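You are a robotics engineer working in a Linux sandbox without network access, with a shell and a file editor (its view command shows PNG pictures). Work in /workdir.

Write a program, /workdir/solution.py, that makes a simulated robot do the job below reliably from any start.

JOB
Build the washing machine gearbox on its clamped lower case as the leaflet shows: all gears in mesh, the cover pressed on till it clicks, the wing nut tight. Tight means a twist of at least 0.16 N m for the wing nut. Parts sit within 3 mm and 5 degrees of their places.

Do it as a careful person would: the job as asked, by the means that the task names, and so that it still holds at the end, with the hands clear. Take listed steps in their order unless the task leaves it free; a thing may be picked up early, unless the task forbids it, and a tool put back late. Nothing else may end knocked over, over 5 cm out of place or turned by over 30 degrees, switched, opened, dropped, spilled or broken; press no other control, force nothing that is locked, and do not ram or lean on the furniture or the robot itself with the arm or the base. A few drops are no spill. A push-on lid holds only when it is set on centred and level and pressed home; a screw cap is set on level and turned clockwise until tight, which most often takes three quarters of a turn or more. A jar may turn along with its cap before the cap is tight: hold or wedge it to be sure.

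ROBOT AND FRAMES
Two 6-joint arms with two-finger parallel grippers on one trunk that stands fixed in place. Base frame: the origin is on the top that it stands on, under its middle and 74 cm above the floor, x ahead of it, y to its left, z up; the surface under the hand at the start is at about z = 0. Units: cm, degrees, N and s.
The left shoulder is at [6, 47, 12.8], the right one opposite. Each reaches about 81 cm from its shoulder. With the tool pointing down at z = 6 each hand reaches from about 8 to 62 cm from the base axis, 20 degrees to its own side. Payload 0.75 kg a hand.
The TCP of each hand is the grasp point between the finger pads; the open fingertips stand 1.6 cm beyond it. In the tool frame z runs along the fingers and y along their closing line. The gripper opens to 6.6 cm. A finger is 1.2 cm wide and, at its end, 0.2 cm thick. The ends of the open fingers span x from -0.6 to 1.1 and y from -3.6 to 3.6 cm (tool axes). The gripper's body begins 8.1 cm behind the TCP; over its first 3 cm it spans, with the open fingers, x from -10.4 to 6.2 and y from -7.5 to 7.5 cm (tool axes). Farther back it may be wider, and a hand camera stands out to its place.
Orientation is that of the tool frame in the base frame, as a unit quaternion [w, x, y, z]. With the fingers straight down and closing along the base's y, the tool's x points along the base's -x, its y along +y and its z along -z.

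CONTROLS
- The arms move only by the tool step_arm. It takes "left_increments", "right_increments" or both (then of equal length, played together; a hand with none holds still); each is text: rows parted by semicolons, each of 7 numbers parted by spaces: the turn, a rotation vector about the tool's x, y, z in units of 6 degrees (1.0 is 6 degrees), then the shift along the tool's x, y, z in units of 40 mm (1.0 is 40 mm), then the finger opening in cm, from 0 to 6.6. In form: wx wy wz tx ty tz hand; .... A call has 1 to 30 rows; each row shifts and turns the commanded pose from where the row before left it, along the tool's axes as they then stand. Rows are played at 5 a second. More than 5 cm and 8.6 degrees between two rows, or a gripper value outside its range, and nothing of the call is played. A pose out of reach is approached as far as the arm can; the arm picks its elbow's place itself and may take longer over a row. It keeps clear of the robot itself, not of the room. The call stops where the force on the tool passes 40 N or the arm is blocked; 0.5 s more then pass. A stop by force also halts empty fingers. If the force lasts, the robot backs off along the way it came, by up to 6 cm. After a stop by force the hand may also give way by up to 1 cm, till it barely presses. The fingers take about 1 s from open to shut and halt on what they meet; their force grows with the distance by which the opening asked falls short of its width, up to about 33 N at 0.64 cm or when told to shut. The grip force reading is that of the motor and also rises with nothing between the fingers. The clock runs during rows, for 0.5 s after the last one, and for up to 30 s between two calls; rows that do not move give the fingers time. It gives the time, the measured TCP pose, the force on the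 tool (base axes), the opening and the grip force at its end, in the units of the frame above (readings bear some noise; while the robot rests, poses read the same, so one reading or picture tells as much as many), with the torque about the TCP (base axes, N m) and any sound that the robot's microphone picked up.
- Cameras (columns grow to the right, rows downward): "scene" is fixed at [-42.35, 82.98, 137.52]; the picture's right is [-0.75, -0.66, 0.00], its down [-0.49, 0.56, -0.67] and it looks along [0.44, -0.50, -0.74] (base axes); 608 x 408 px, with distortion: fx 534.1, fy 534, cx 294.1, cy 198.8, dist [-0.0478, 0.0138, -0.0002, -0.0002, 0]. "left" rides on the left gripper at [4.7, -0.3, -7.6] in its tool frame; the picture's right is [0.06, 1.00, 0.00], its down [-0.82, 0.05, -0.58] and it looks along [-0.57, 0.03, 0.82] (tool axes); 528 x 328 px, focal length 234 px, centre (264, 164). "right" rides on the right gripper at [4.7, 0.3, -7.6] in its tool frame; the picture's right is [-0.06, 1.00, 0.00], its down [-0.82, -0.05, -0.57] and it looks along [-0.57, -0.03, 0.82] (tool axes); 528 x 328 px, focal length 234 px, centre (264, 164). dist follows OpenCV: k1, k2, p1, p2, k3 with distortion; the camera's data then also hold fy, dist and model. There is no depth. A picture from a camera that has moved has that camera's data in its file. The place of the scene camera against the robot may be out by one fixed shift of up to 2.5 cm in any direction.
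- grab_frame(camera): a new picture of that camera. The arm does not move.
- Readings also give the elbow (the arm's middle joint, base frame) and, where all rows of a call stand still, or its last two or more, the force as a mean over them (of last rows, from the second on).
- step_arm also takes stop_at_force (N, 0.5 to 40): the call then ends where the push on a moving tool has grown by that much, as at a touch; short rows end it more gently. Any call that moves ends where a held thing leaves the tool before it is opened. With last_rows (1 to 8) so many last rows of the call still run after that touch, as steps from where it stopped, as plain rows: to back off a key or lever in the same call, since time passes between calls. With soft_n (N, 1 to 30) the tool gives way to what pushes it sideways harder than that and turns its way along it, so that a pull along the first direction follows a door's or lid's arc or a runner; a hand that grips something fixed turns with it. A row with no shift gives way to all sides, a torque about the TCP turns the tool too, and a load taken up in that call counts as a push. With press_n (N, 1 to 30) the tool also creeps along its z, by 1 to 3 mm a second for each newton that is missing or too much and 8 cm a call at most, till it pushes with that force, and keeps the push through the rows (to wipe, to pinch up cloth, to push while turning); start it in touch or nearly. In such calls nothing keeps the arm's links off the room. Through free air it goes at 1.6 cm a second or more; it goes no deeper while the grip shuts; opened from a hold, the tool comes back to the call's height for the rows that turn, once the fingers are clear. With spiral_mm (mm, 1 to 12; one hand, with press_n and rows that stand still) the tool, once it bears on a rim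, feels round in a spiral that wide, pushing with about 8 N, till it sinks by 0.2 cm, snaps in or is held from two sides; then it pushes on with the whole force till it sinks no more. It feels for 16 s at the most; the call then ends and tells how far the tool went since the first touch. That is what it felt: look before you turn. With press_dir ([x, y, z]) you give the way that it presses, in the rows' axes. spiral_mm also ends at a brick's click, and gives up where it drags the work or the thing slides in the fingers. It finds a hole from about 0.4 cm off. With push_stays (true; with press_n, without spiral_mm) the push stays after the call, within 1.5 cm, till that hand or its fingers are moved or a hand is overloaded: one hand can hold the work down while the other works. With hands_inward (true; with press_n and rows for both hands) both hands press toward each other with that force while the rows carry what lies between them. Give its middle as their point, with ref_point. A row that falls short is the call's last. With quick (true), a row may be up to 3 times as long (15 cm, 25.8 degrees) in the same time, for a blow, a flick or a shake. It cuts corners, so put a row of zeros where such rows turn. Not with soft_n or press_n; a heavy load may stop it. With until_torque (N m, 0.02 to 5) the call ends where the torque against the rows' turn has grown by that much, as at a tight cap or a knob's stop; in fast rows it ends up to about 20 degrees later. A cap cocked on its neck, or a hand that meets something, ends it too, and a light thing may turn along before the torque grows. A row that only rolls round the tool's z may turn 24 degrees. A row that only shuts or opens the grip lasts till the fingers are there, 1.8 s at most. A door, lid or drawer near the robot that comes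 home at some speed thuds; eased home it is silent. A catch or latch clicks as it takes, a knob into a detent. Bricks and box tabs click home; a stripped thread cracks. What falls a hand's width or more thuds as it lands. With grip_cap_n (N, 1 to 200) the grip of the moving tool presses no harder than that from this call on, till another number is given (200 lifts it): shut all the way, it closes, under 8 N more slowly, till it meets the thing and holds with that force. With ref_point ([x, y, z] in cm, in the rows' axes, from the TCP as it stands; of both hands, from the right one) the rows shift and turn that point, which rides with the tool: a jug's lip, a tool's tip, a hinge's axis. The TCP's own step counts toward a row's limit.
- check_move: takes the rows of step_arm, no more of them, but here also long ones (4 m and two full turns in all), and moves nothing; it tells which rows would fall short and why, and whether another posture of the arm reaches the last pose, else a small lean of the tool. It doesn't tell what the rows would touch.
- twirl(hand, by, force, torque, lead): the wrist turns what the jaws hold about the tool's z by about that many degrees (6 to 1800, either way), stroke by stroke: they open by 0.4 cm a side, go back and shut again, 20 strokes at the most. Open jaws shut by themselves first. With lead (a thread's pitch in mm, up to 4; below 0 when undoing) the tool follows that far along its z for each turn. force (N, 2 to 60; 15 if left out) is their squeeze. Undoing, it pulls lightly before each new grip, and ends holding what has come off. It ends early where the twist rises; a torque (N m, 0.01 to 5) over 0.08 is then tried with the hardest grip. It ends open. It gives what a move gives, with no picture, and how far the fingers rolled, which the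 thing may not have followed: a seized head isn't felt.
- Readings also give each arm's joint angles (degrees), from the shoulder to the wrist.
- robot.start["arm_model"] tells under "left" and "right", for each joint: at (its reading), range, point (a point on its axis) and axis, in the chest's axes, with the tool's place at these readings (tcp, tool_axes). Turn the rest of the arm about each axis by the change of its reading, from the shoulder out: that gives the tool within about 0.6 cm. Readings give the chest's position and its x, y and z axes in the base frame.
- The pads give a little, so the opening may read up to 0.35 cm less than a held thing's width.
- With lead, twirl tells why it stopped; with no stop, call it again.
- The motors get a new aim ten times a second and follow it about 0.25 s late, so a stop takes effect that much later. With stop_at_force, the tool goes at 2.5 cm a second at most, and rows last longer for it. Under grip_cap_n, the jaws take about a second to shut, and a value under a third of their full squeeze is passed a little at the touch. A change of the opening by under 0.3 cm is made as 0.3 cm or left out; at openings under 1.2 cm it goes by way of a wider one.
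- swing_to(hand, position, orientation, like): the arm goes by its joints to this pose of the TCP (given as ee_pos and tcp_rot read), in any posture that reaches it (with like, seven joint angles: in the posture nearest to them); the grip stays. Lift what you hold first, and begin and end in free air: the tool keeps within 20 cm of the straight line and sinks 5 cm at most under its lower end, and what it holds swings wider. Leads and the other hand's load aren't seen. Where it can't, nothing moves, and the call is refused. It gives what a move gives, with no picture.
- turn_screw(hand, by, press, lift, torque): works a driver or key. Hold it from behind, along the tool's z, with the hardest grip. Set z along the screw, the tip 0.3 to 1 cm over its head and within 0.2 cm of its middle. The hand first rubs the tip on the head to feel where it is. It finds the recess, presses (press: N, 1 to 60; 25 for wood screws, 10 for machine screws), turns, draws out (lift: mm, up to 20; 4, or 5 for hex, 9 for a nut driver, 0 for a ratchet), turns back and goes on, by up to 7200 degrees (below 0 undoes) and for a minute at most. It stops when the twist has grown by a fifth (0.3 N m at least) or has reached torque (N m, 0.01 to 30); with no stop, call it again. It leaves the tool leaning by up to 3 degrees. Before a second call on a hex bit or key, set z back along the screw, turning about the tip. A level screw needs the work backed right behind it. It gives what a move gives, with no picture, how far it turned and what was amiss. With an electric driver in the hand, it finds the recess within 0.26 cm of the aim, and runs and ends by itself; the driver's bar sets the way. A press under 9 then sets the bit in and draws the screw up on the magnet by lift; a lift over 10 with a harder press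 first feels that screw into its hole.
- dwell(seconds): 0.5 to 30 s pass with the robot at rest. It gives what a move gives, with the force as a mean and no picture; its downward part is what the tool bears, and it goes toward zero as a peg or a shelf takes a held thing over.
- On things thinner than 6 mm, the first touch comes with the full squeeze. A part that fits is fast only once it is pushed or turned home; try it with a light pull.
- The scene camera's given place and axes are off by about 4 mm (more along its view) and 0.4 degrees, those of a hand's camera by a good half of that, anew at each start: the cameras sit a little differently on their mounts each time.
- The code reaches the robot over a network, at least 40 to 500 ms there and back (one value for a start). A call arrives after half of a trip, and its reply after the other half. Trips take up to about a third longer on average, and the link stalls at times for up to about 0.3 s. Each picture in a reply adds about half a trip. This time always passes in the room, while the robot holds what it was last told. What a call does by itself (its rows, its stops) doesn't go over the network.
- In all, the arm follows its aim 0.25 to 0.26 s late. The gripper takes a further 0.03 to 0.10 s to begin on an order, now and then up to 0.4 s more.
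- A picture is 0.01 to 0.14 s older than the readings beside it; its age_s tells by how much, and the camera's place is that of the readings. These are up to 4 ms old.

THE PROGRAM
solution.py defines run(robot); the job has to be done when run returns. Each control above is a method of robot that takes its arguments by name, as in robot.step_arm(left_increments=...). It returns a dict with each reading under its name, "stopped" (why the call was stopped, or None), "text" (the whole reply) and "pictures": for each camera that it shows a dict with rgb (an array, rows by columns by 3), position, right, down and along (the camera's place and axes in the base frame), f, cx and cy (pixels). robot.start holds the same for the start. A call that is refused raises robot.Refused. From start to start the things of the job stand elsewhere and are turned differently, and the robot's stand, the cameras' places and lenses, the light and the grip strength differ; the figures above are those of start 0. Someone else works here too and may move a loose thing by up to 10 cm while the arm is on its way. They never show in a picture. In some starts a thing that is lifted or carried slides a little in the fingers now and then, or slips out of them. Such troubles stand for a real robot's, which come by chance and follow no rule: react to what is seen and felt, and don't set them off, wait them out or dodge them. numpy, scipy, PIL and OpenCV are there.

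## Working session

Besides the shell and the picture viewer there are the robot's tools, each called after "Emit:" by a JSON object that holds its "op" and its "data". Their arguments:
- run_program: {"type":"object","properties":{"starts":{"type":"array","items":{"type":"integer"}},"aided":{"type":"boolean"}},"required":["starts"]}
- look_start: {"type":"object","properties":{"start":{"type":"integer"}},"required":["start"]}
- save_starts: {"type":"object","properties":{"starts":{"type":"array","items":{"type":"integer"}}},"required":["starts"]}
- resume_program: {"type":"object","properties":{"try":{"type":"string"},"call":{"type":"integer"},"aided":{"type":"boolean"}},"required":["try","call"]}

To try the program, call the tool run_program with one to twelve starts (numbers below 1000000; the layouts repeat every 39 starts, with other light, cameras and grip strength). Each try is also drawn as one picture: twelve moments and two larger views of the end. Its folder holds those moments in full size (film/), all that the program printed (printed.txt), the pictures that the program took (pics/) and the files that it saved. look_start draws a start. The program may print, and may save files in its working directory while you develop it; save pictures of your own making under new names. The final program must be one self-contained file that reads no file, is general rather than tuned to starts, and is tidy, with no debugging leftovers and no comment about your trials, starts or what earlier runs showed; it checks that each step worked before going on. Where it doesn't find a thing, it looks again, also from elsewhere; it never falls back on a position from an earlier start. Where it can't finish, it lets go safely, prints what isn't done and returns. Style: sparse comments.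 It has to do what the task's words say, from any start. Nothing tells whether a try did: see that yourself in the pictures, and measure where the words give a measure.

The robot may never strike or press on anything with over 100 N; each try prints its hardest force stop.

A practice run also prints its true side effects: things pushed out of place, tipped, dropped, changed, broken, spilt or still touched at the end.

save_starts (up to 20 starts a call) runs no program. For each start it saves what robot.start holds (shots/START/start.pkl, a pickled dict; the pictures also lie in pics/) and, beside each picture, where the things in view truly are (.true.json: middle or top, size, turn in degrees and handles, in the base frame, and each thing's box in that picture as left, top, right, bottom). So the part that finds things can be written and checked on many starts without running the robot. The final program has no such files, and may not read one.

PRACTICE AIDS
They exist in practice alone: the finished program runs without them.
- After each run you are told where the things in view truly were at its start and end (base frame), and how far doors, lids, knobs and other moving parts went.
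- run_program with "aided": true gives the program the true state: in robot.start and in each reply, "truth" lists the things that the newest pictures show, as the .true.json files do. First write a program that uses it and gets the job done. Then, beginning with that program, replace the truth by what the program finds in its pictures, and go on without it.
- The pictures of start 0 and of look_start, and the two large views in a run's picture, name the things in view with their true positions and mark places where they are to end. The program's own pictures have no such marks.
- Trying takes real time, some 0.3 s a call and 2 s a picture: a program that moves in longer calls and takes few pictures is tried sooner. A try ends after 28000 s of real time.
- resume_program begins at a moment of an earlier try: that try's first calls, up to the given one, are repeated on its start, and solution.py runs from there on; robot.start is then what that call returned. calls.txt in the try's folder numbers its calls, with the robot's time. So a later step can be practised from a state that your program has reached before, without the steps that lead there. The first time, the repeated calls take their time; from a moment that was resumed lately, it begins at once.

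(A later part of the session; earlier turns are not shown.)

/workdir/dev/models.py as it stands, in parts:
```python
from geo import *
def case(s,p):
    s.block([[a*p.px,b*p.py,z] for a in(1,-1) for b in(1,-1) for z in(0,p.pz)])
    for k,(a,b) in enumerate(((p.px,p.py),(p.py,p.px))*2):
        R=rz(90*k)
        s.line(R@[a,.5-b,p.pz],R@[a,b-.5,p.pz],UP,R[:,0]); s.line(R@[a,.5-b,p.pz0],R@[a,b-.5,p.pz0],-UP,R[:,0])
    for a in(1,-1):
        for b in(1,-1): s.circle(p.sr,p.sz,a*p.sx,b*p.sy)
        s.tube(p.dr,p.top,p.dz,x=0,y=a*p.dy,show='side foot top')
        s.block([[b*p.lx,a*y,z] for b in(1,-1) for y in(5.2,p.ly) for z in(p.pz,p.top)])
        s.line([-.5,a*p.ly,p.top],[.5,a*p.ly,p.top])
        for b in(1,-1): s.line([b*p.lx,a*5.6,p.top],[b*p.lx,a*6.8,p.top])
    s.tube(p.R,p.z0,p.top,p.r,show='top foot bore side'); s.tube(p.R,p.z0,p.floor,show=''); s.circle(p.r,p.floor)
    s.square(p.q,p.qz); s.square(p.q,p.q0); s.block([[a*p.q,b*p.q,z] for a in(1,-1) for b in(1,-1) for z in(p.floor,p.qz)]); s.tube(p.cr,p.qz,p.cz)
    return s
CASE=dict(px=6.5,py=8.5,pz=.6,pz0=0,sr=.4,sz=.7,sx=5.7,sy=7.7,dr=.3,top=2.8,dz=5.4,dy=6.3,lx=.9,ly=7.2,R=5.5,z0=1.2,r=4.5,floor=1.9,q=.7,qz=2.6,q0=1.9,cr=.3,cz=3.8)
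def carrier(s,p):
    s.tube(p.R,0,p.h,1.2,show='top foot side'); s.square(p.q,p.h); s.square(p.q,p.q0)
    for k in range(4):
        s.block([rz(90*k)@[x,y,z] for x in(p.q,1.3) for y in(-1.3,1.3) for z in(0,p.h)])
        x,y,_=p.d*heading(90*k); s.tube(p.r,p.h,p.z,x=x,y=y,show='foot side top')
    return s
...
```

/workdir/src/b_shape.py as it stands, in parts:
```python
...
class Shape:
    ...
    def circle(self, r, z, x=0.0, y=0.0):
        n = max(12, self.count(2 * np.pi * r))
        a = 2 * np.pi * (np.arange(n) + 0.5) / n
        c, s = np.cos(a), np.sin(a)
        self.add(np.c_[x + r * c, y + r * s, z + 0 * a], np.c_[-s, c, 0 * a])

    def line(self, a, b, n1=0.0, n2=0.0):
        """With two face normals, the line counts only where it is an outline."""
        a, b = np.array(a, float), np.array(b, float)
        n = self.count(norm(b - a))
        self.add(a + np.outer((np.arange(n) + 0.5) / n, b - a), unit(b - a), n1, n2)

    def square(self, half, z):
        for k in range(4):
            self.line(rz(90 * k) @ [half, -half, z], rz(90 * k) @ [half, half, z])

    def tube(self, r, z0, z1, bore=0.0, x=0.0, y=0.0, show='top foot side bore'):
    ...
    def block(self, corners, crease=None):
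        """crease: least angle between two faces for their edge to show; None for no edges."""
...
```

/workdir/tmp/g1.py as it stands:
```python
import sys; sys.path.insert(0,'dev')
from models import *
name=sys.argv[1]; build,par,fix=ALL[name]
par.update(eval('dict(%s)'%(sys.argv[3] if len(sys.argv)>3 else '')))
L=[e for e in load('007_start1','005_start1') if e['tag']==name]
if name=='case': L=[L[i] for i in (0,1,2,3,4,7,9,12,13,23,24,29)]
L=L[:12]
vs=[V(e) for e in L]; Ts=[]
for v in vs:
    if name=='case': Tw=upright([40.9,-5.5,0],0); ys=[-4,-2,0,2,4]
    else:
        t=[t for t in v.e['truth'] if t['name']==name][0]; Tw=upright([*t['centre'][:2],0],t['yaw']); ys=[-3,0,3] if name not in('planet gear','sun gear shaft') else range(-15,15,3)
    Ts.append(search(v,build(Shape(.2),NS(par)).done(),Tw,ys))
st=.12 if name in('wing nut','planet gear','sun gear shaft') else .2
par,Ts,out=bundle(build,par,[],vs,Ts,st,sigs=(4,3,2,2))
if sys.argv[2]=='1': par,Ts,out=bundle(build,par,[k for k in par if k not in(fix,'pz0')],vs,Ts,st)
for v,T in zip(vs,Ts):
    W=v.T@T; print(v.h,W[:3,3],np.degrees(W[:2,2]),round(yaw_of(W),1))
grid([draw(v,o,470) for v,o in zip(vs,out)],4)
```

View /workdir/tmp/a.png

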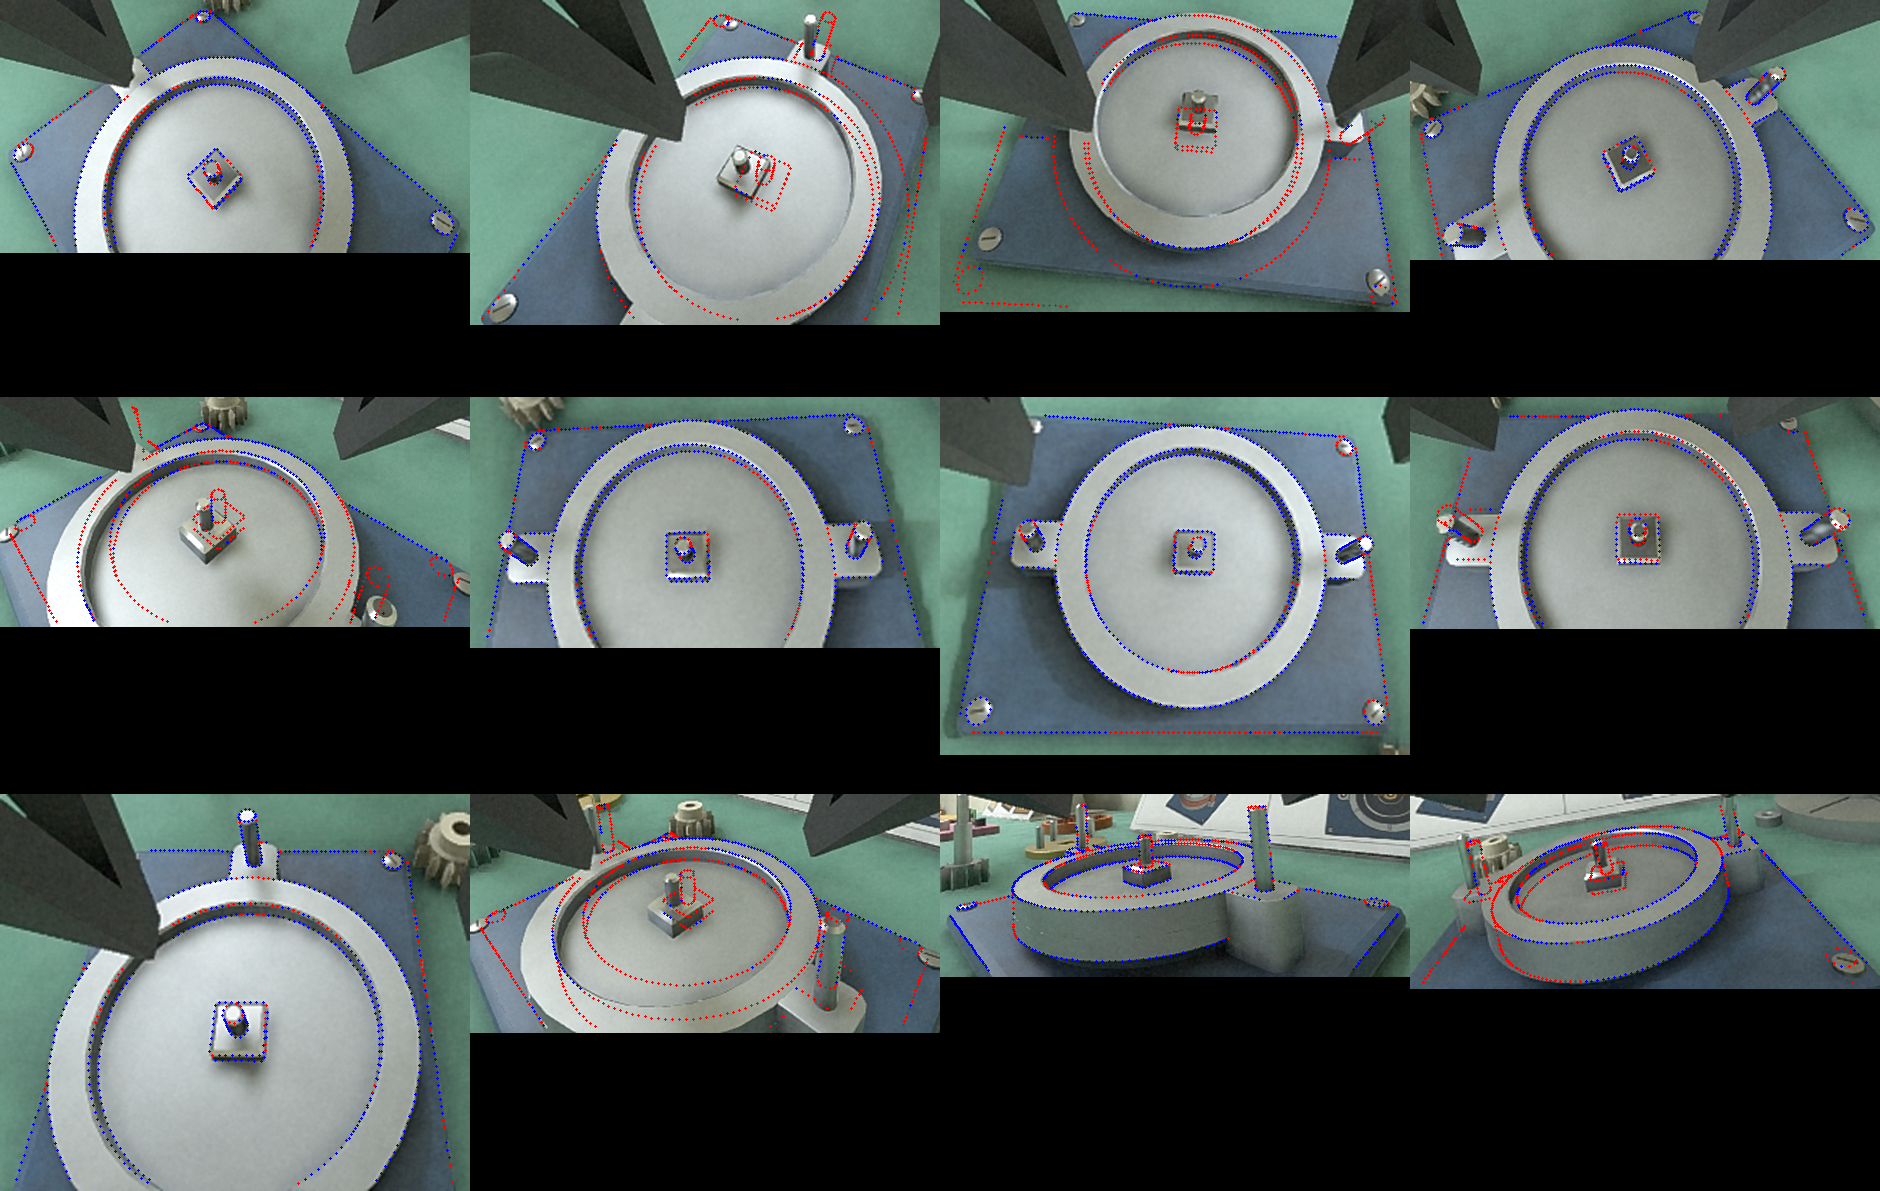

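```bash
cd /workdir && python3 - <<'E'
s=open('dev/models.py').read()
a=s.index('def case'); b=s.index('def carrier')
s=s[:a]+'''def case(s,p):
    s.block([[a*(p.px-.3),b*(p.py-.3),z] for a in(1,-1) for b in(1,-1) for z in(p.p0,p.pz)])
    for k,(a,b) in enumerate(((p.px,p.py),(p.py,p.px))*2):
        R=rz(90*k)
        for e in range(-75,90,30):
            n=lambda e:R@ry(-e)[:,0]; c=[R@[a-p.rho,y,p.pz-p.rho if e>0 else p.p0+p.rho]+p.rho*n(e) for y in(.5-b,b-.5)]
            s.line(*c,n(e-15),n(e+15))
    for a in(1,-1):
        for b in(1,-1): s.circle(p.sr,p.sz,a*p.sx,b*p.sy)
        s.tube(p.dr,p.top,p.dz,x=0,y=a*p.dy,show='side foot top')
        s.block([[b*p.lx,a*y,z] for b in(1,-1) for y in(5.2,p.ly) for z in(p.pz,p.top)])
        s.line([-.5,a*p.ly,p.top],[.5,a*p.ly,p.top])
        for b in(1,-1): s.line([b*p.lx,a*5.6,p.top],[b*p.lx,a*6.8,p.top])
    s.tube(p.R,p.z0,p.top,p.r,show='top foot bore side'); s.tube(p.R,p.z0,p.floor,show=''); s.circle(p.r,p.floor)
    s.square(p.q,p.qz); s.square(p.q,p.q0); s.block([[a*p.q,b*p.q,z] for a in(1,-1) for b in(1,-1) for z in(p.floor,p.qz)]); s.tube(p.cr,p.qz,p.cz)
    return s
CASE=dict(px=6.5,py=8.5,pz=.8,p0=0,rho=.25,sr=.42,sz=.95,sx=5.7,sy=7.7,dr=.29,top=2.8,dz=5.4,dy=6.3,lx=.9,ly=7.2,R=5.52,z0=1.4,r=4.4,floor=2.05,q=.8,qz=2.67,q0=2.05,cr=.29,cz=4.0)
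'''+s[b:]
open('dev/models.py','w').write(s)
E
sed -i "s/upright(\[40.9,-5.5,0\],0); ys=\[-4,-2,0,2,4\]/upright([39.2,-6.2,0],1); ys=[-1,0,1]/; s/'pz0'/'top'/" tmp/g1.py
python3 tmp/g1.py case 1; cp tmp/a.png tmp/b.png; python3 tmp/g1.py "planet carrier" 1; cp tmp/a.png tmp/c.png; python3 tmp/g1.py "planet gear" 1; python3 -c "
import cv2,numpy as np
cv2.imwrite('tmp/a.png',np.vstack([cv2.imread('tmp/c.png')[:940],cv2.imread('tmp/a.png')[:940]]))"
```

```text
inl [0.761 0.751 0.753 0.745 0.764 0.748 0.757 0.745 0.76  0.74  0.714 0.721] rms [0.628 0.589 0.576 0.544 0.505 0.533 0.511 0.562 0.564 0.632 0.676 0.6  ]
px=6.376(0.005), py=8.390(0.006), pz=0.745(0.012), p0=-0.106(0.020), rho=0.034(0.025), sr=0.414(0.003), sz=0.963(0.006), sx=5.706(0.005), sy=7.703(0.005), dr=0.288(0.001), dz=5.325(0.007), lx=0.895(0.003), ly=7.198(0.006), R=5.506(0.003), z0=1.407(0.004), r=4.376(0.002), floor=2.051(0.003), q=0.818(0.002), qz=2.667(0.005), q0=2.051(0.007), cr=0.293(0.003), cz=3.941(0.008)
inl [0.618 0.593 0.595 0.623 0.619 0.617 0.606 0.642 0.632 0.574 0.539 0.575] rms [0.297 0.354 0.329 0.317 0.327 0.312 0.34  0.271 0.324 0.37  0.384 0.382]
right [39.02  -6.108 -0.086] [-0.541  1.331] 1.1
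right [38.689 -6.118 -0.107] [-0.473  1.314] 1.1
right [38.579 -6.449 -0.153] [-0.223  1.351] 1.2
right [39.158 -6.382 -0.113] [-0.386  1.195] 1.2
right [38.926 -5.944 -0.075] [-0.447  1.455] 1.4
right [39.156 -6.393 -0.097] [-0.464  1.252] 1.1
right [38.626 -6.534 -0.173] [-0.503  1.621] 1.1
right [39.157 -6.297 -0.113] [-0.475  1.214] 1.2
right [38.795 -6.064 -0.061] [-0.511  1.241] 1.0
right [38.883 -5.83  -0.086] [-0.569  1.507] 1.4
right [38.67  -5.609 -0.056] [-0.392  1.622] 1.5
right [39.393 -5.891  0.516] [-1.017  1.429] 0.9
inl [0.709 0.707 0.731 0.701 0.682 0.72  0.746 0.701 0.696 0.71  0.71 ] rms [0.792 0.989 0.94  0.856 0.898 0.819 0.67  0.902 0.887 0.793 0.783]
h=0.727(0.007), q=0.824(0.001), q0=0.771(0.008), d=3.019(0.002), r=0.393(0.001), z=2.973(0.008)
inl [0.639 0.661 0.686 0.63  0.608 0.641 0.706 0.649 0.638 0.615 0.613] rms [0.299 0.272 0.257 0.31  0.352 0.305 0.205 0.296 0.303 0.33  0.339]
left [45.079 15.895  0.115] [-2.25   1.554] 98.3
left [44.926 15.76   0.081] [-2.573  1.656] 98.2
left [44.982 15.589  0.099] [-2.038  1.46 ] 98.3
left [45.222 15.823  0.091] [-2.236  1.839] 98.3
left [44.879 16.003  0.579] [-1.99   2.707] 98.0
left [45.072 15.921  0.092] [-2.403  1.353] 98.2
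left [45.128 15.926 -0.279] [-3.031  0.969] 97.9
left [44.874 15.865  0.107] [-2.656  1.472] 98.2
left [45.215 15.911  0.135] [-2.433  1.649] 98.3
left [44.974 16.005  0.612] [-1.909  2.79 ] 97.7
left [44.685 15.964  1.052] [-1.322  3.842] 96.8
inl [0.646 0.637 0.637 0.662 0.67  0.641 0.651 0.643 0.642 0.657 0.662] rms [0.634 0.662 0.622 0.585 0.55  0.631 0.782 0.619 0.629 0.574 0.673]
R=1.686(0.007), h=1.610(0.004), w0=0.263(0.006), w1=-0.082(0.002), c=0.420(0.019), root=1.182(0.005), hub=0.882(0.004), bore=0.397(0.003)
inl [0.523 0.488 0.531 0.552 0.551 0.523 0.524 0.499 0.528 0.55  0.549] rms [0.327 0.365 0.299 0.313 0.312 0.322 0.288 0.329 0.322 0.296 0.282]
right [ 20.132 -10.393  -0.054] [-0.656  0.781] -44.0
right [ 19.927 -10.503  -0.08 ] [-0.535  0.82 ] -44.5
right [ 19.964 -10.725  -0.002] [-0.378  1.191] -44.6
right [ 20.287 -10.542  -0.036] [-0.959  0.787] -44.5
right [ 20.008 -10.302  -0.138] [-0.894  0.694] -44.0
right [ 20.152 -10.423  -0.047] [-0.45  0.81] -44.3
right [ 20.181 -10.423  -0.046] [-0.152  1.134] -44.5
right [ 19.92  -10.502  -0.031] [-0.598  0.624] -44.5
right [ 20.299 -10.536  -0.056] [-0.798  0.96 ] -44.5
right [ 20.009 -10.367  -0.111] [-0.966  0.76 ] -44.2
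right [ 19.781 -10.292  -0.169] [-1.01   0.977] -43.7
```

View /workdir/tmp/a.png

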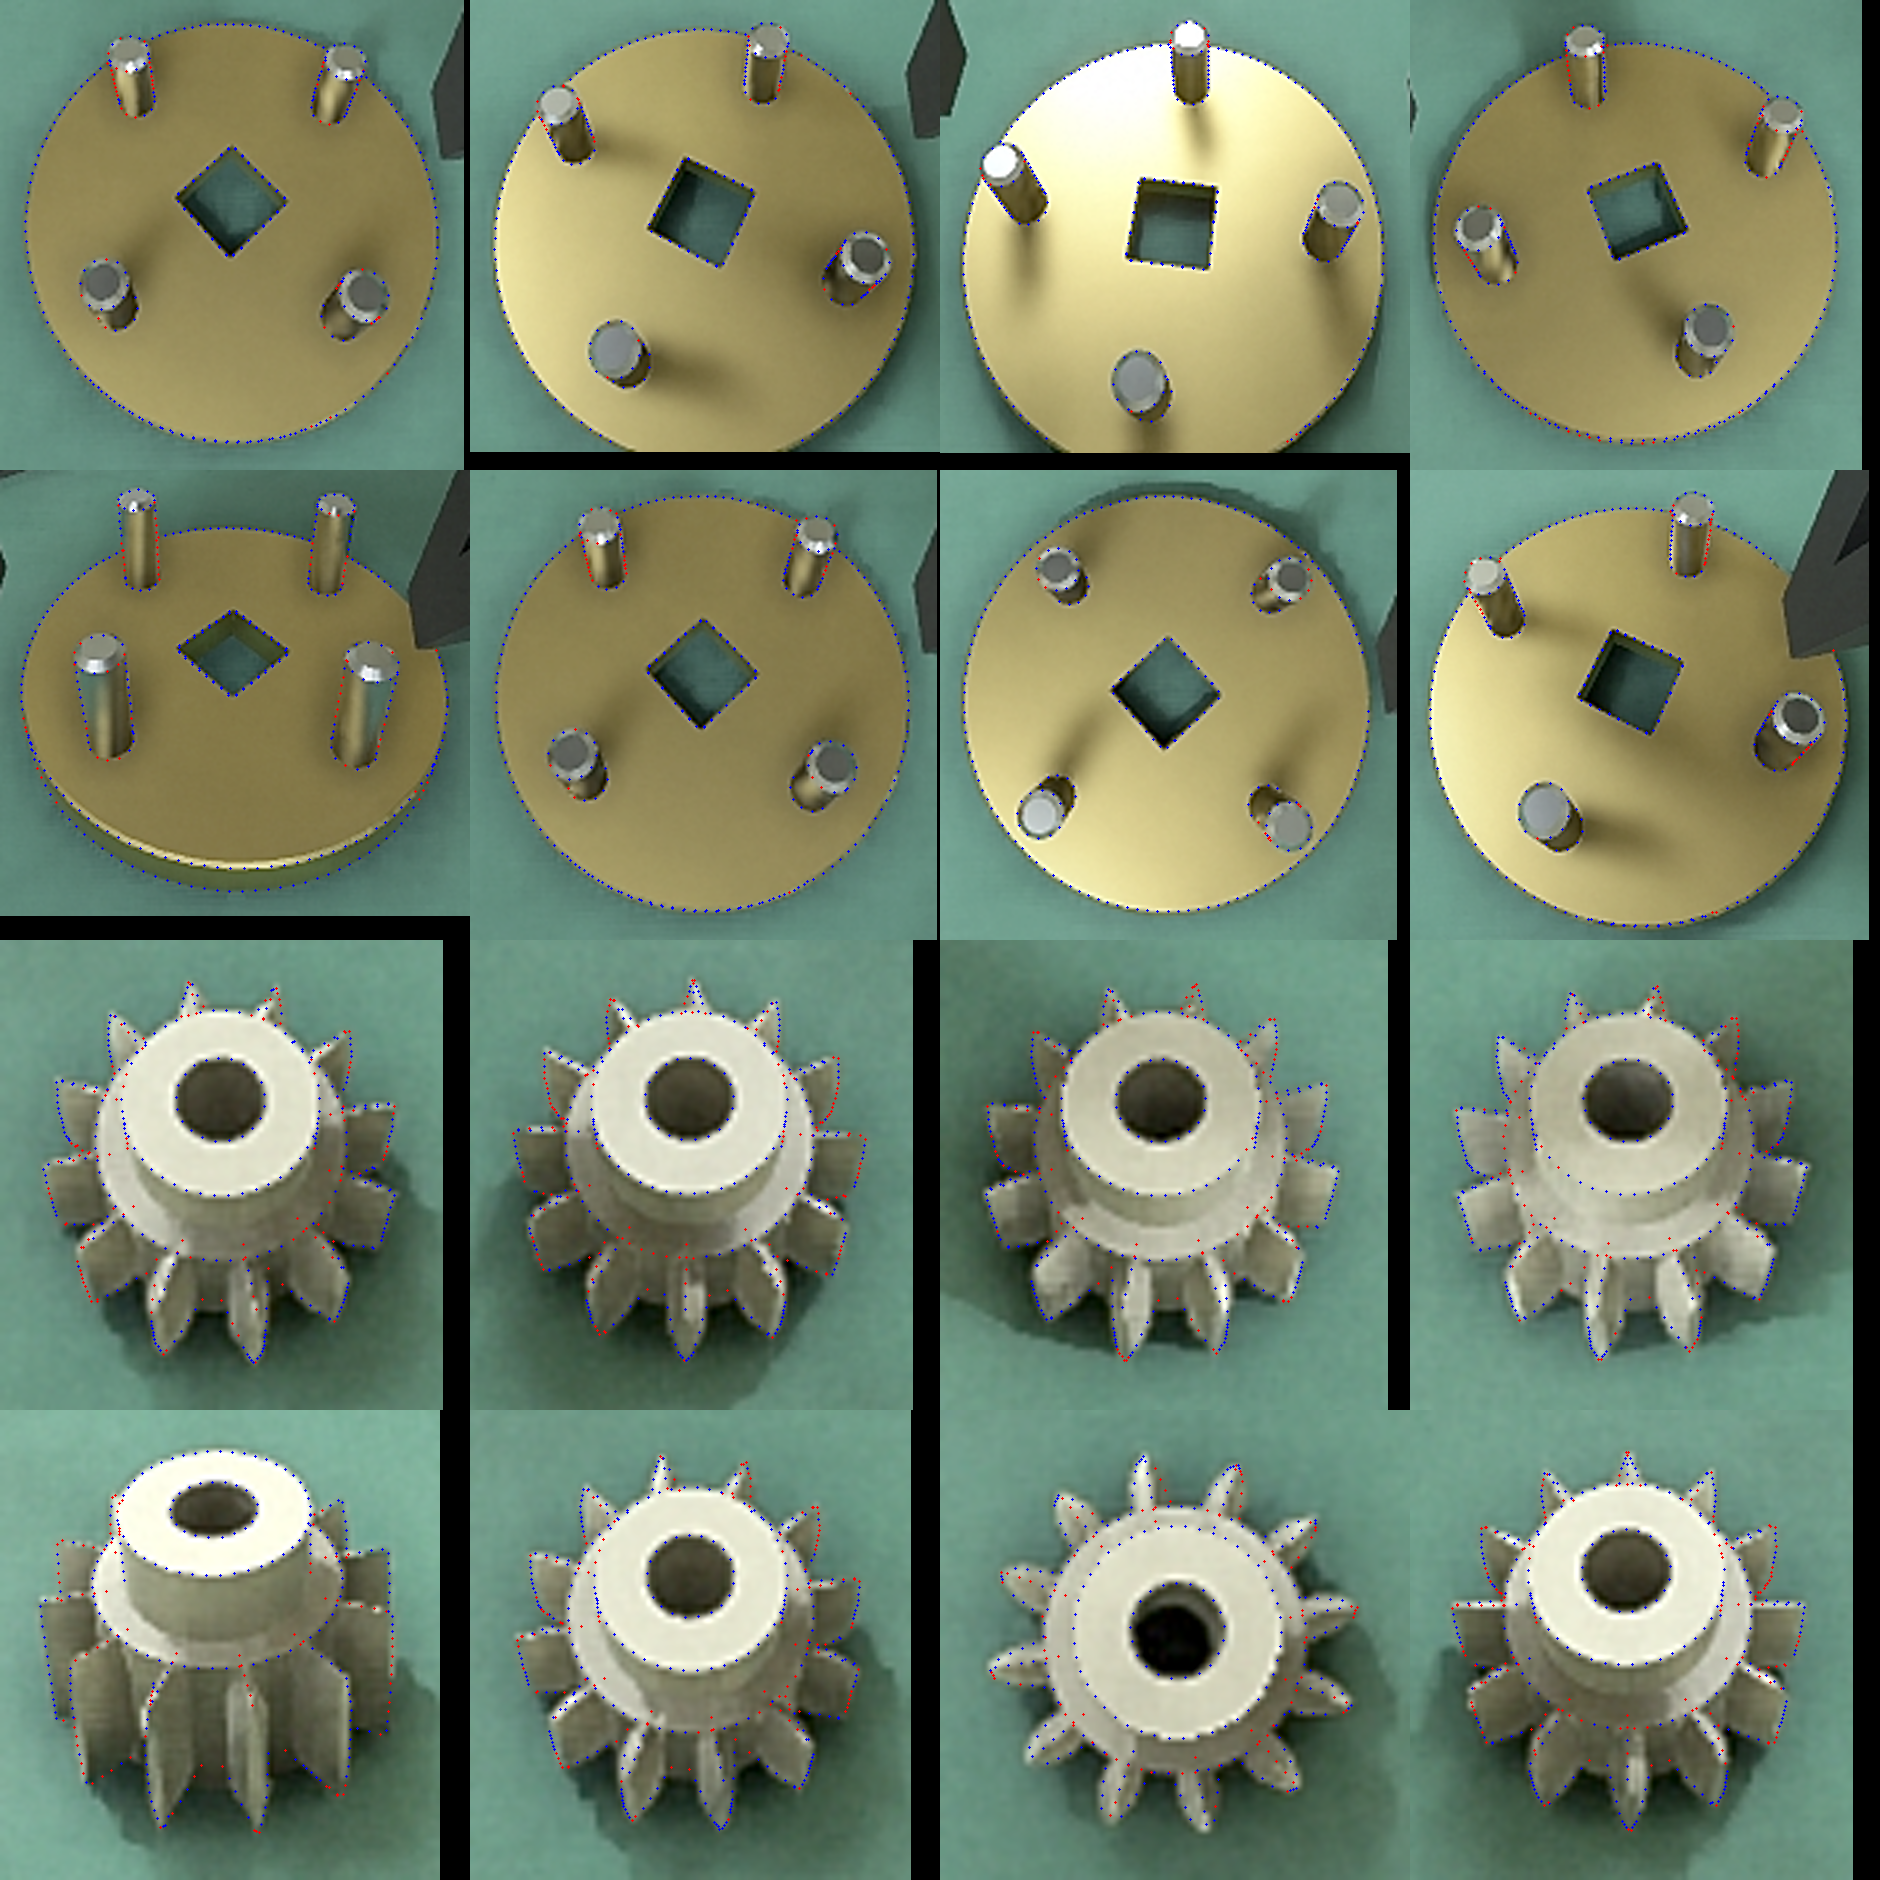

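```bash
cd /workdir && ls -la . dev src tmp runs | head -120 && cat src/a_geom.py src/b_shape.py
```

```text
.:
total 48
drwxr-xr-x  9 agent agent 4096 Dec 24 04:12 .
drwxr-xr-x 22 root  root  4096 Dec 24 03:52 ..
drwxr-xr-x  2 agent agent 4096 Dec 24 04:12 dev
drwxr-xr-x  2 agent agent 4096 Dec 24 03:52 pics
drwxr-xr-x  9 agent agent 4096 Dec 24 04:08 runs
drwxr-xr-x 22 agent agent 4096 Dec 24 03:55 shots
-rw-r--r--  1 agent agent 8533 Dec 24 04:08 solution.py
drwxr-xr-x  2 agent agent 4096 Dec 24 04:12 src
drwxr-xr-x  3 agent agent 4096 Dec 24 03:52 start0
drwxr-xr-x  2 agent agent 4096 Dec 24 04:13 tmp

dev:
total 60
drwxr-xr-x 2 agent agent 4096 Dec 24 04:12 .
drwxr-xr-x 9 agent agent 4096 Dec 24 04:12 ..
-rw-r--r-- 1 agent agent  655 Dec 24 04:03 crop.py
-rw-r--r-- 1 agent agent 1110 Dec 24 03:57 e1.py
-rw-r--r-- 1 agent agent  508 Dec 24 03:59 e2.py
-rw-r--r-- 1 agent agent 1432 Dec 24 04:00 e3.py
-rw-r--r-- 1 agent agent  918 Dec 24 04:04 e4.py
-rw-r--r-- 1 agent agent 1765 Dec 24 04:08 e5.py
-rw-r--r-- 1 agent agent 6768 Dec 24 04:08 explib.py
-rw-r--r-- 1 agent agent 6705 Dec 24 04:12 geo.py
-rw-r--r-- 1 agent agent 3709 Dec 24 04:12 models.py
-rw-r--r-- 1 agent agent  706 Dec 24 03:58 mont.py
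-rw-r--r-- 1 agent agent 1758 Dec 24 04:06 plot.py

runs:
total 36
drwxr-xr-x 9 agent agent 4096 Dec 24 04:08 .
drwxr-xr-x 9 agent agent 4096 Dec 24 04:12 ..
drwxr-xr-x 3 agent agent 4096 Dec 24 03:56 002_start6
drwxr-xr-x 4 agent agent 4096 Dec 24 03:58 003_start0
drwxr-xr-x 4 agent agent 4096 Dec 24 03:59 004_start3
drwxr-xr-x 4 agent agent 4096 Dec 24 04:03 005_start1
drwxr-xr-x 4 agent agent 4096 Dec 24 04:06 006_start0
drwxr-xr-x 4 agent agent 4096 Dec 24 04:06 006_start1
drwxr-xr-x 4 agent agent 4096 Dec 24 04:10 007_start1

src:
total 20
drwxr-xr-x 2 agent agent 4096 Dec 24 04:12 .
drwxr-xr-x 9 agent agent 4096 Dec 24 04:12 ..
-rw-r--r-- 1 agent agent 1530 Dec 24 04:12 a_geom.py
-rw-r--r-- 1 agent agent 5078 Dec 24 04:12 b_shape.py

tmp:
total 34992
drwxr-xr-x 2 agent agent    4096 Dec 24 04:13 .
drwxr-xr-x 9 agent agent    4096 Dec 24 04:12 ..
-rw-r--r-- 1 agent agent 3495112 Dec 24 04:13 a.png
-rw-r--r-- 1 agent agent    1405 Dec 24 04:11 an.py
-rw-r--r-- 1 agent agent 2150532 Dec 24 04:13 b.png
-rw-r--r-- 1 agent agent 2324420 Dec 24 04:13 c.png
-rw-r--r-- 1 agent agent  263762 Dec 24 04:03 e3_00.png
-rw-r--r-- 1 agent agent  263562 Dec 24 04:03 e3_01.png
-rw-r--r-- 1 agent agent  267122 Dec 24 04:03 e3_02.png
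-rw-r--r-- 1 agent agent  267984 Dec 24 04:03 e3_03.png
-rw-r--r-- 1 agent agent  284038 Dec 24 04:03 e3_04.png
-rw-r--r-- 1 agent agent  283864 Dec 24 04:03 e3_05.png
-rw-r--r-- 1 agent agent  285007 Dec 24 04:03 e3_06.png
-rw-r--r-- 1 agent agent  274321 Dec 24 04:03 e3_07.png
-rw-r--r-- 1 agent agent  277799 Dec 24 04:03 e3_08.png
-rw-r--r-- 1 agent agent  285659 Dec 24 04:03 e3_09.png
-rw-r--r-- 1 agent agent  278492 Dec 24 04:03 e3_10.png
-rw-r--r-- 1 agent agent  261776 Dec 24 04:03 e3_11.png
-rw-r--r-- 1 agent agent  257472 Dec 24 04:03 e3_12.png
-rw-r--r-- 1 agent agent  267613 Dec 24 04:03 e3_13.png
-rw-r--r-- 1 agent agent  246631 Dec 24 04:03 e3_14.png
-rw-r--r-- 1 agent agent  264184 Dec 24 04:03 e3_15.png
-rw-r--r-- 1 agent agent  266937 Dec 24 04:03 e3_16.png
-rw-r--r-- 1 agent agent  231890 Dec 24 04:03 e3_17.png
-rw-r--r-- 1 agent agent  230493 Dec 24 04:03 e3_18.png
-rw-r--r-- 1 agent agent  241058 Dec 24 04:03 e3_19.png
-rw-r--r-- 1 agent agent  231131 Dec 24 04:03 e3_20.png
-rw-r--r-- 1 agent agent  234115 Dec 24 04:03 e3_21.png
-rw-r--r-- 1 agent agent  246123 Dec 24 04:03 e3_22.png
-rw-r--r-- 1 agent agent  242467 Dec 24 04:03 e3_23.png
-rw-r--r-- 1 agent agent  235242 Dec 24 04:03 e3_24.png
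-rw-r--r-- 1 agent agent  258603 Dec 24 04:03 e3_25.png
-rw-r--r-- 1 agent agent  238004 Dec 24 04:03 e3_26.png
-rw-r--r-- 1 agent agent  245726 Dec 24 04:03 e3_27.png
-rw-r--r-- 1 agent agent  243545 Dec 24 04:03 e3_28.png
-rw-r--r-- 1 agent agent  243822 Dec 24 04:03 e3_29.png
-rw-r--r-- 1 agent agent  237838 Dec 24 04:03 e3_30.png
-rw-r--r-- 1 agent agent  245996 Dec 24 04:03 e3_31.png
-rw-r--r-- 1 agent agent  239679 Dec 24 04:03 e3_32.png
-rw-r--r-- 1 agent agent  255827 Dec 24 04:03 e3_33.png
-rw-r--r-- 1 agent agent  268697 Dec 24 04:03 e3_34.png
-rw-r--r-- 1 agent agent  217985 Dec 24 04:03 e3_35.png
-rw-r--r-- 1 agent agent  216312 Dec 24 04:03 e3_36.png
-rw-r--r-- 1 agent agent  210844 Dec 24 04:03 e3_37.png
-rw-r--r-- 1 agent agent  212494 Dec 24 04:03 e3_38.png
-rw-r--r-- 1 agent agent  240522 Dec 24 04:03 e3_39.png
-rw-r--r-- 1 agent agent  247928 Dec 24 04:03 e3_40.png
-rw-r--r-- 1 agent agent  201507 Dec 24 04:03 e3_41.png
-rw-r--r-- 1 agent agent  192416 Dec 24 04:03 e3_42.png
-rw-r--r-- 1 agent agent  199620 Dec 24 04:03 e3_43.png
-rw-r--r-- 1 agent agent  195797 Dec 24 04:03 e3_44.png
-rw-r--r-- 1 agent agent  203367 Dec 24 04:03 e3_45.png
-rw-r--r-- 1 agent agent  215399 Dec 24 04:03 e3_46.png
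-rw-r--r-- 1 agent agent  210868 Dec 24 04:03 e3_47.png
-rw-r--r-- 1 agent agent  214584 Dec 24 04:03 e3_48.png
-rw-r--r-- 1 agent agent  201456 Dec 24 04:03 e3_49.png
-rw-r--r-- 1 agent agent  215601 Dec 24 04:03 e3_50.png
-rw-r--r-- 1 agent agent  210322 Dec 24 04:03 e3_51.png
-rw-r--r-- 1 agent agent  219551 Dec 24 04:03 e3_52.png
-rw-r--r-- 1 agent agent  221543 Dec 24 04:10 e5_00.png
-rw-r--r-- 1 agent agent  218348 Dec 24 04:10 e5_01.png
-rw-r--r-- 1 agent agent  212059 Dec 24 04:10 e5_02.png
-rw-r--r-- 1 agent agent  214872 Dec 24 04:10 e5_03.png
-rw-r--r-- 1 agent agent  217860 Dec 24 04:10 e5_04.png
-rw-r--r-- 1 agent agent  225050 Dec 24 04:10 e5_05.png
-rw-r--r-- 1 agent agent  251217 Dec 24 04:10 e5_06.png
-rw-r--r-- 1 agent agent  248473 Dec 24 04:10 e5_07.png
-rw-r--r-- 1 agent agent  246185 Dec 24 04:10 e5_08.png
-rw-r--r-- 1 agent agent  248145 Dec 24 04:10 e5_09.png
-rw-r--r-- 1 agent agent  250164 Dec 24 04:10 e5_10.png
import itertools

import cv2
import numpy as np
from scipy.optimize import least_squares
from scipy.spatial import ConvexHull
from scipy.spatial.transform import Rotation

# ---------------------------------------------------------------- poses (cm, degrees)

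UP = np.array([0., 0., 1.])
DOWN = np.diag([-1., 1., -1.])
norm, inv = np.linalg.norm, np.linalg.inv


def rot(v):
    return cv2.Rodrigues(np.radians(np.asarray(v, float)))[0]


def unrot(R):
    return Rotation.from_matrix(R).as_rotvec(degrees=True)


def rx(a):
    return rot([a, 0, 0])


def ry(a):
    return rot([0, a, 0])


def rz(a):
    return rot([0, 0, a])


def frame(p=(0, 0, 0), R=np.eye(3)):
    T = np.eye(4)
    T[:3, :3], T[:3, 3] = R, p
    return T


def upright(p, yaw=0.0):
    return frame(p, rz(yaw))


def apply(T, P):
    return np.asarray(P, float) @ T[:3, :3].T + T[:3, 3]


def nudge(T, d):
    return T @ frame(d[3:], rot(d[:3]))


def gap(A, B):
    """The turn and shift, in A's axes, that lead from A to B."""
    D = inv(A) @ B
    return np.r_[unrot(D[:3, :3]), D[:3, 3]]


def raised(T, dz):
    return frame([0, 0, dz]) @ T


def bearing(v):
    return np.degrees(np.arctan2(v[1], v[0]))


def heading(a):
    return rz(a)[:, 0]


def yaw_of(T):
    return bearing([T[0, 0] + T[1, 1], T[1, 0] - T[0, 1]])


def tilt_of(T):
    return np.degrees(np.arccos(np.clip(T[2, 2], -1, 1)))


def wrap(a, period=360.0):
    return (a + period / 2) % period - period / 2


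def unit(v):
    return v / (norm(v, axis=-1, keepdims=True) + 1e-12)


# ---------------------------------------------------------------- shapes

class Shape:
    """A rigid part made of upright tubes and convex blocks, with points along its edges."""

    def __init__(self, step=0.25):
        self.step = step
        self.rows, self.tubes, self.blocks, self.sides = [], [], [], []

    def add(self, P, T, n1=0.0, n2=0.0):
        self.rows.append(np.hstack([np.broadcast_to(v, P.shape) for v in (P, T, n1, n2)]))

    def count(self, length):
        return max(1, int(round(length / self.step)))

    def circle(self, r, z, x=0.0, y=0.0):
        n = max(12, self.count(2 * np.pi * r))
        a = 2 * np.pi * (np.arange(n) + 0.5) / n
        c, s = np.cos(a), np.sin(a)
        self.add(np.c_[x + r * c, y + r * s, z + 0 * a], np.c_[-s, c, 0 * a])

    def line(self, a, b, n1=0.0, n2=0.0):
        """With two face normals, the line counts only where it is an outline."""
        a, b = np.array(a, float), np.array(b, float)
        n = self.count(norm(b - a))
        self.add(a + np.outer((np.arange(n) + 0.5) / n, b - a), unit(b - a), n1, n2)

    def square(self, half, z):
        for k in range(4):
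            self.line(rz(90 * k) @ [half, -half, z], rz(90 * k) @ [half, half, z])

    def tube(self, r, z0, z1, bore=0.0, x=0.0, y=0.0, show='top foot side bore'):
        self.tubes.append([x, y, r, bore, z0, z1])
        if 'top' in show:
            self.circle(r, z1, x, y)
        if 'foot' in show:
            self.circle(r, z0, x, y)
        if 'bore' in show and bore:
            self.circle(bore, z1, x, y)
        if 'side' in show:
            n = self.count(z1 - z0)
            self.sides += [[x, y, z0 + (z1 - z0) * (k + 0.5) / n, r] for k in range(n)]

    def block(self, corners, crease=None):
        """crease: least angle between two faces for their edge to show; None for no edges."""
        V = np.array(corners, float)
        hull = ConvexHull(V)
        E = hull.equations
        self.blocks.append(np.unique(E.round(5), axis=0))
        if crease is None:
            return
        for i, others in enumerate(hull.neighbors):
            for j in others[others > i]:
                cos = E[i, :3] @ E[j, :3]
                a, b = V[np.intersect1d(hull.simplices[i], hull.simplices[j])]
                if cos > 0.9995 or norm(a - b) < 0.5 * self.step:
                    continue
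                self.line(a, b, *(() if cos < np.cos(np.radians(crease)) else (E[i, :3], E[j, :3])))

    def done(self):
        self.rows = np.vstack(self.rows + [np.zeros((0, 12))])
        self.tubes = np.array(self.tubes).reshape(-1, 6)
        self.sides = np.array(self.sides).reshape(-1, 4)
        self.first = np.cumsum([0] + [len(b) for b in self.blocks[:-1]])
        self.planes = np.vstack(self.blocks) if self.blocks else None
        return self

    def hides(self, eye, P, margin=-0.02):
        """Which of the points P lie behind this shape, grown by margin, as seen from eye."""
        D = P - eye
        hidden = np.zeros(len(P), bool)
        if len(self.tubes):
            x, y, r, bore, z0, z1 = self.tubes.T[:, :, None]
            dz = np.where(abs(D[:, 2]) < 1e-9, 1e-9, D[:, 2])
            ta, tb = (z0 - margin - eye[2]) / dz, (z1 + margin - eye[2]) / dz
            a = D[:, 0] ** 2 + D[:, 1] ** 2 + 1e-12
            mid = ((x - eye[0]) * D[:, 0] + (y - eye[1]) * D[:, 1]) / a
            miss = (x - eye[0]) ** 2 + (y - eye[1]) ** 2 - a * mid ** 2
            outer = np.sqrt(np.maximum((r + margin) ** 2 - miss, 0) / a)
            inner = np.sqrt(np.maximum((bore - margin) ** 2 * (bore > 0) - miss, 0) / a)
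            lo = np.maximum(np.maximum(np.minimum(ta, tb), mid - outer), 0)
            hi = np.minimum(np.minimum(np.maximum(ta, tb), mid + outer), 1)
            hidden |= ((lo < hi) & ((lo < mid - inner) | (hi > mid + inner))).any(0)
        if self.planes is not None:
            slope = self.planes[:, :3] @ D.T
            slope[abs(slope) < 1e-9] = 1e-9
            t = (margin - self.planes[:, :3] @ eye - self.planes[:, 3])[:, None] / slope
            lo = np.maximum.reduceat(np.where(slope < 0, t, 0), self.first)
            hi = np.minimum.reduceat(np.where(slope > 0, t, 1), self.first)
            hidden |= (np.maximum(lo, 0) < np.minimum(hi, 1)).any(0)
        return hidden

    def edges(self, eye):
        """All edge points with their directions, and which of them show from eye."""
        P, T, n1, n2 = np.hsplit(self.rows, 4)
        on = (n1 * (eye - P)).sum(1) * (n2 * (eye - P)).sum(1) <= 0
        if len(self.sides):
            C, r = self.sides[:, :3], self.sides[:, 3:]
            v = (eye - C) * [1, 1, 0]
            cos = np.minimum(r / (norm(v, axis=1, keepdims=True) + 1e-9), 1)
            out, across = r * cos * unit(v), r * np.sqrt(1 - cos ** 2) * np.cross(UP, unit(v))
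            P = np.vstack([P, C + out + across, C + out - across])
            T = np.vstack([T, np.tile(UP, (2 * len(C), 1))])
            on = np.r_[on, cos[:, 0] < 0.6, cos[:, 0] < 0.6]
        on[on] = ~self.hides(eye, P[on])
        return P, T, on
```

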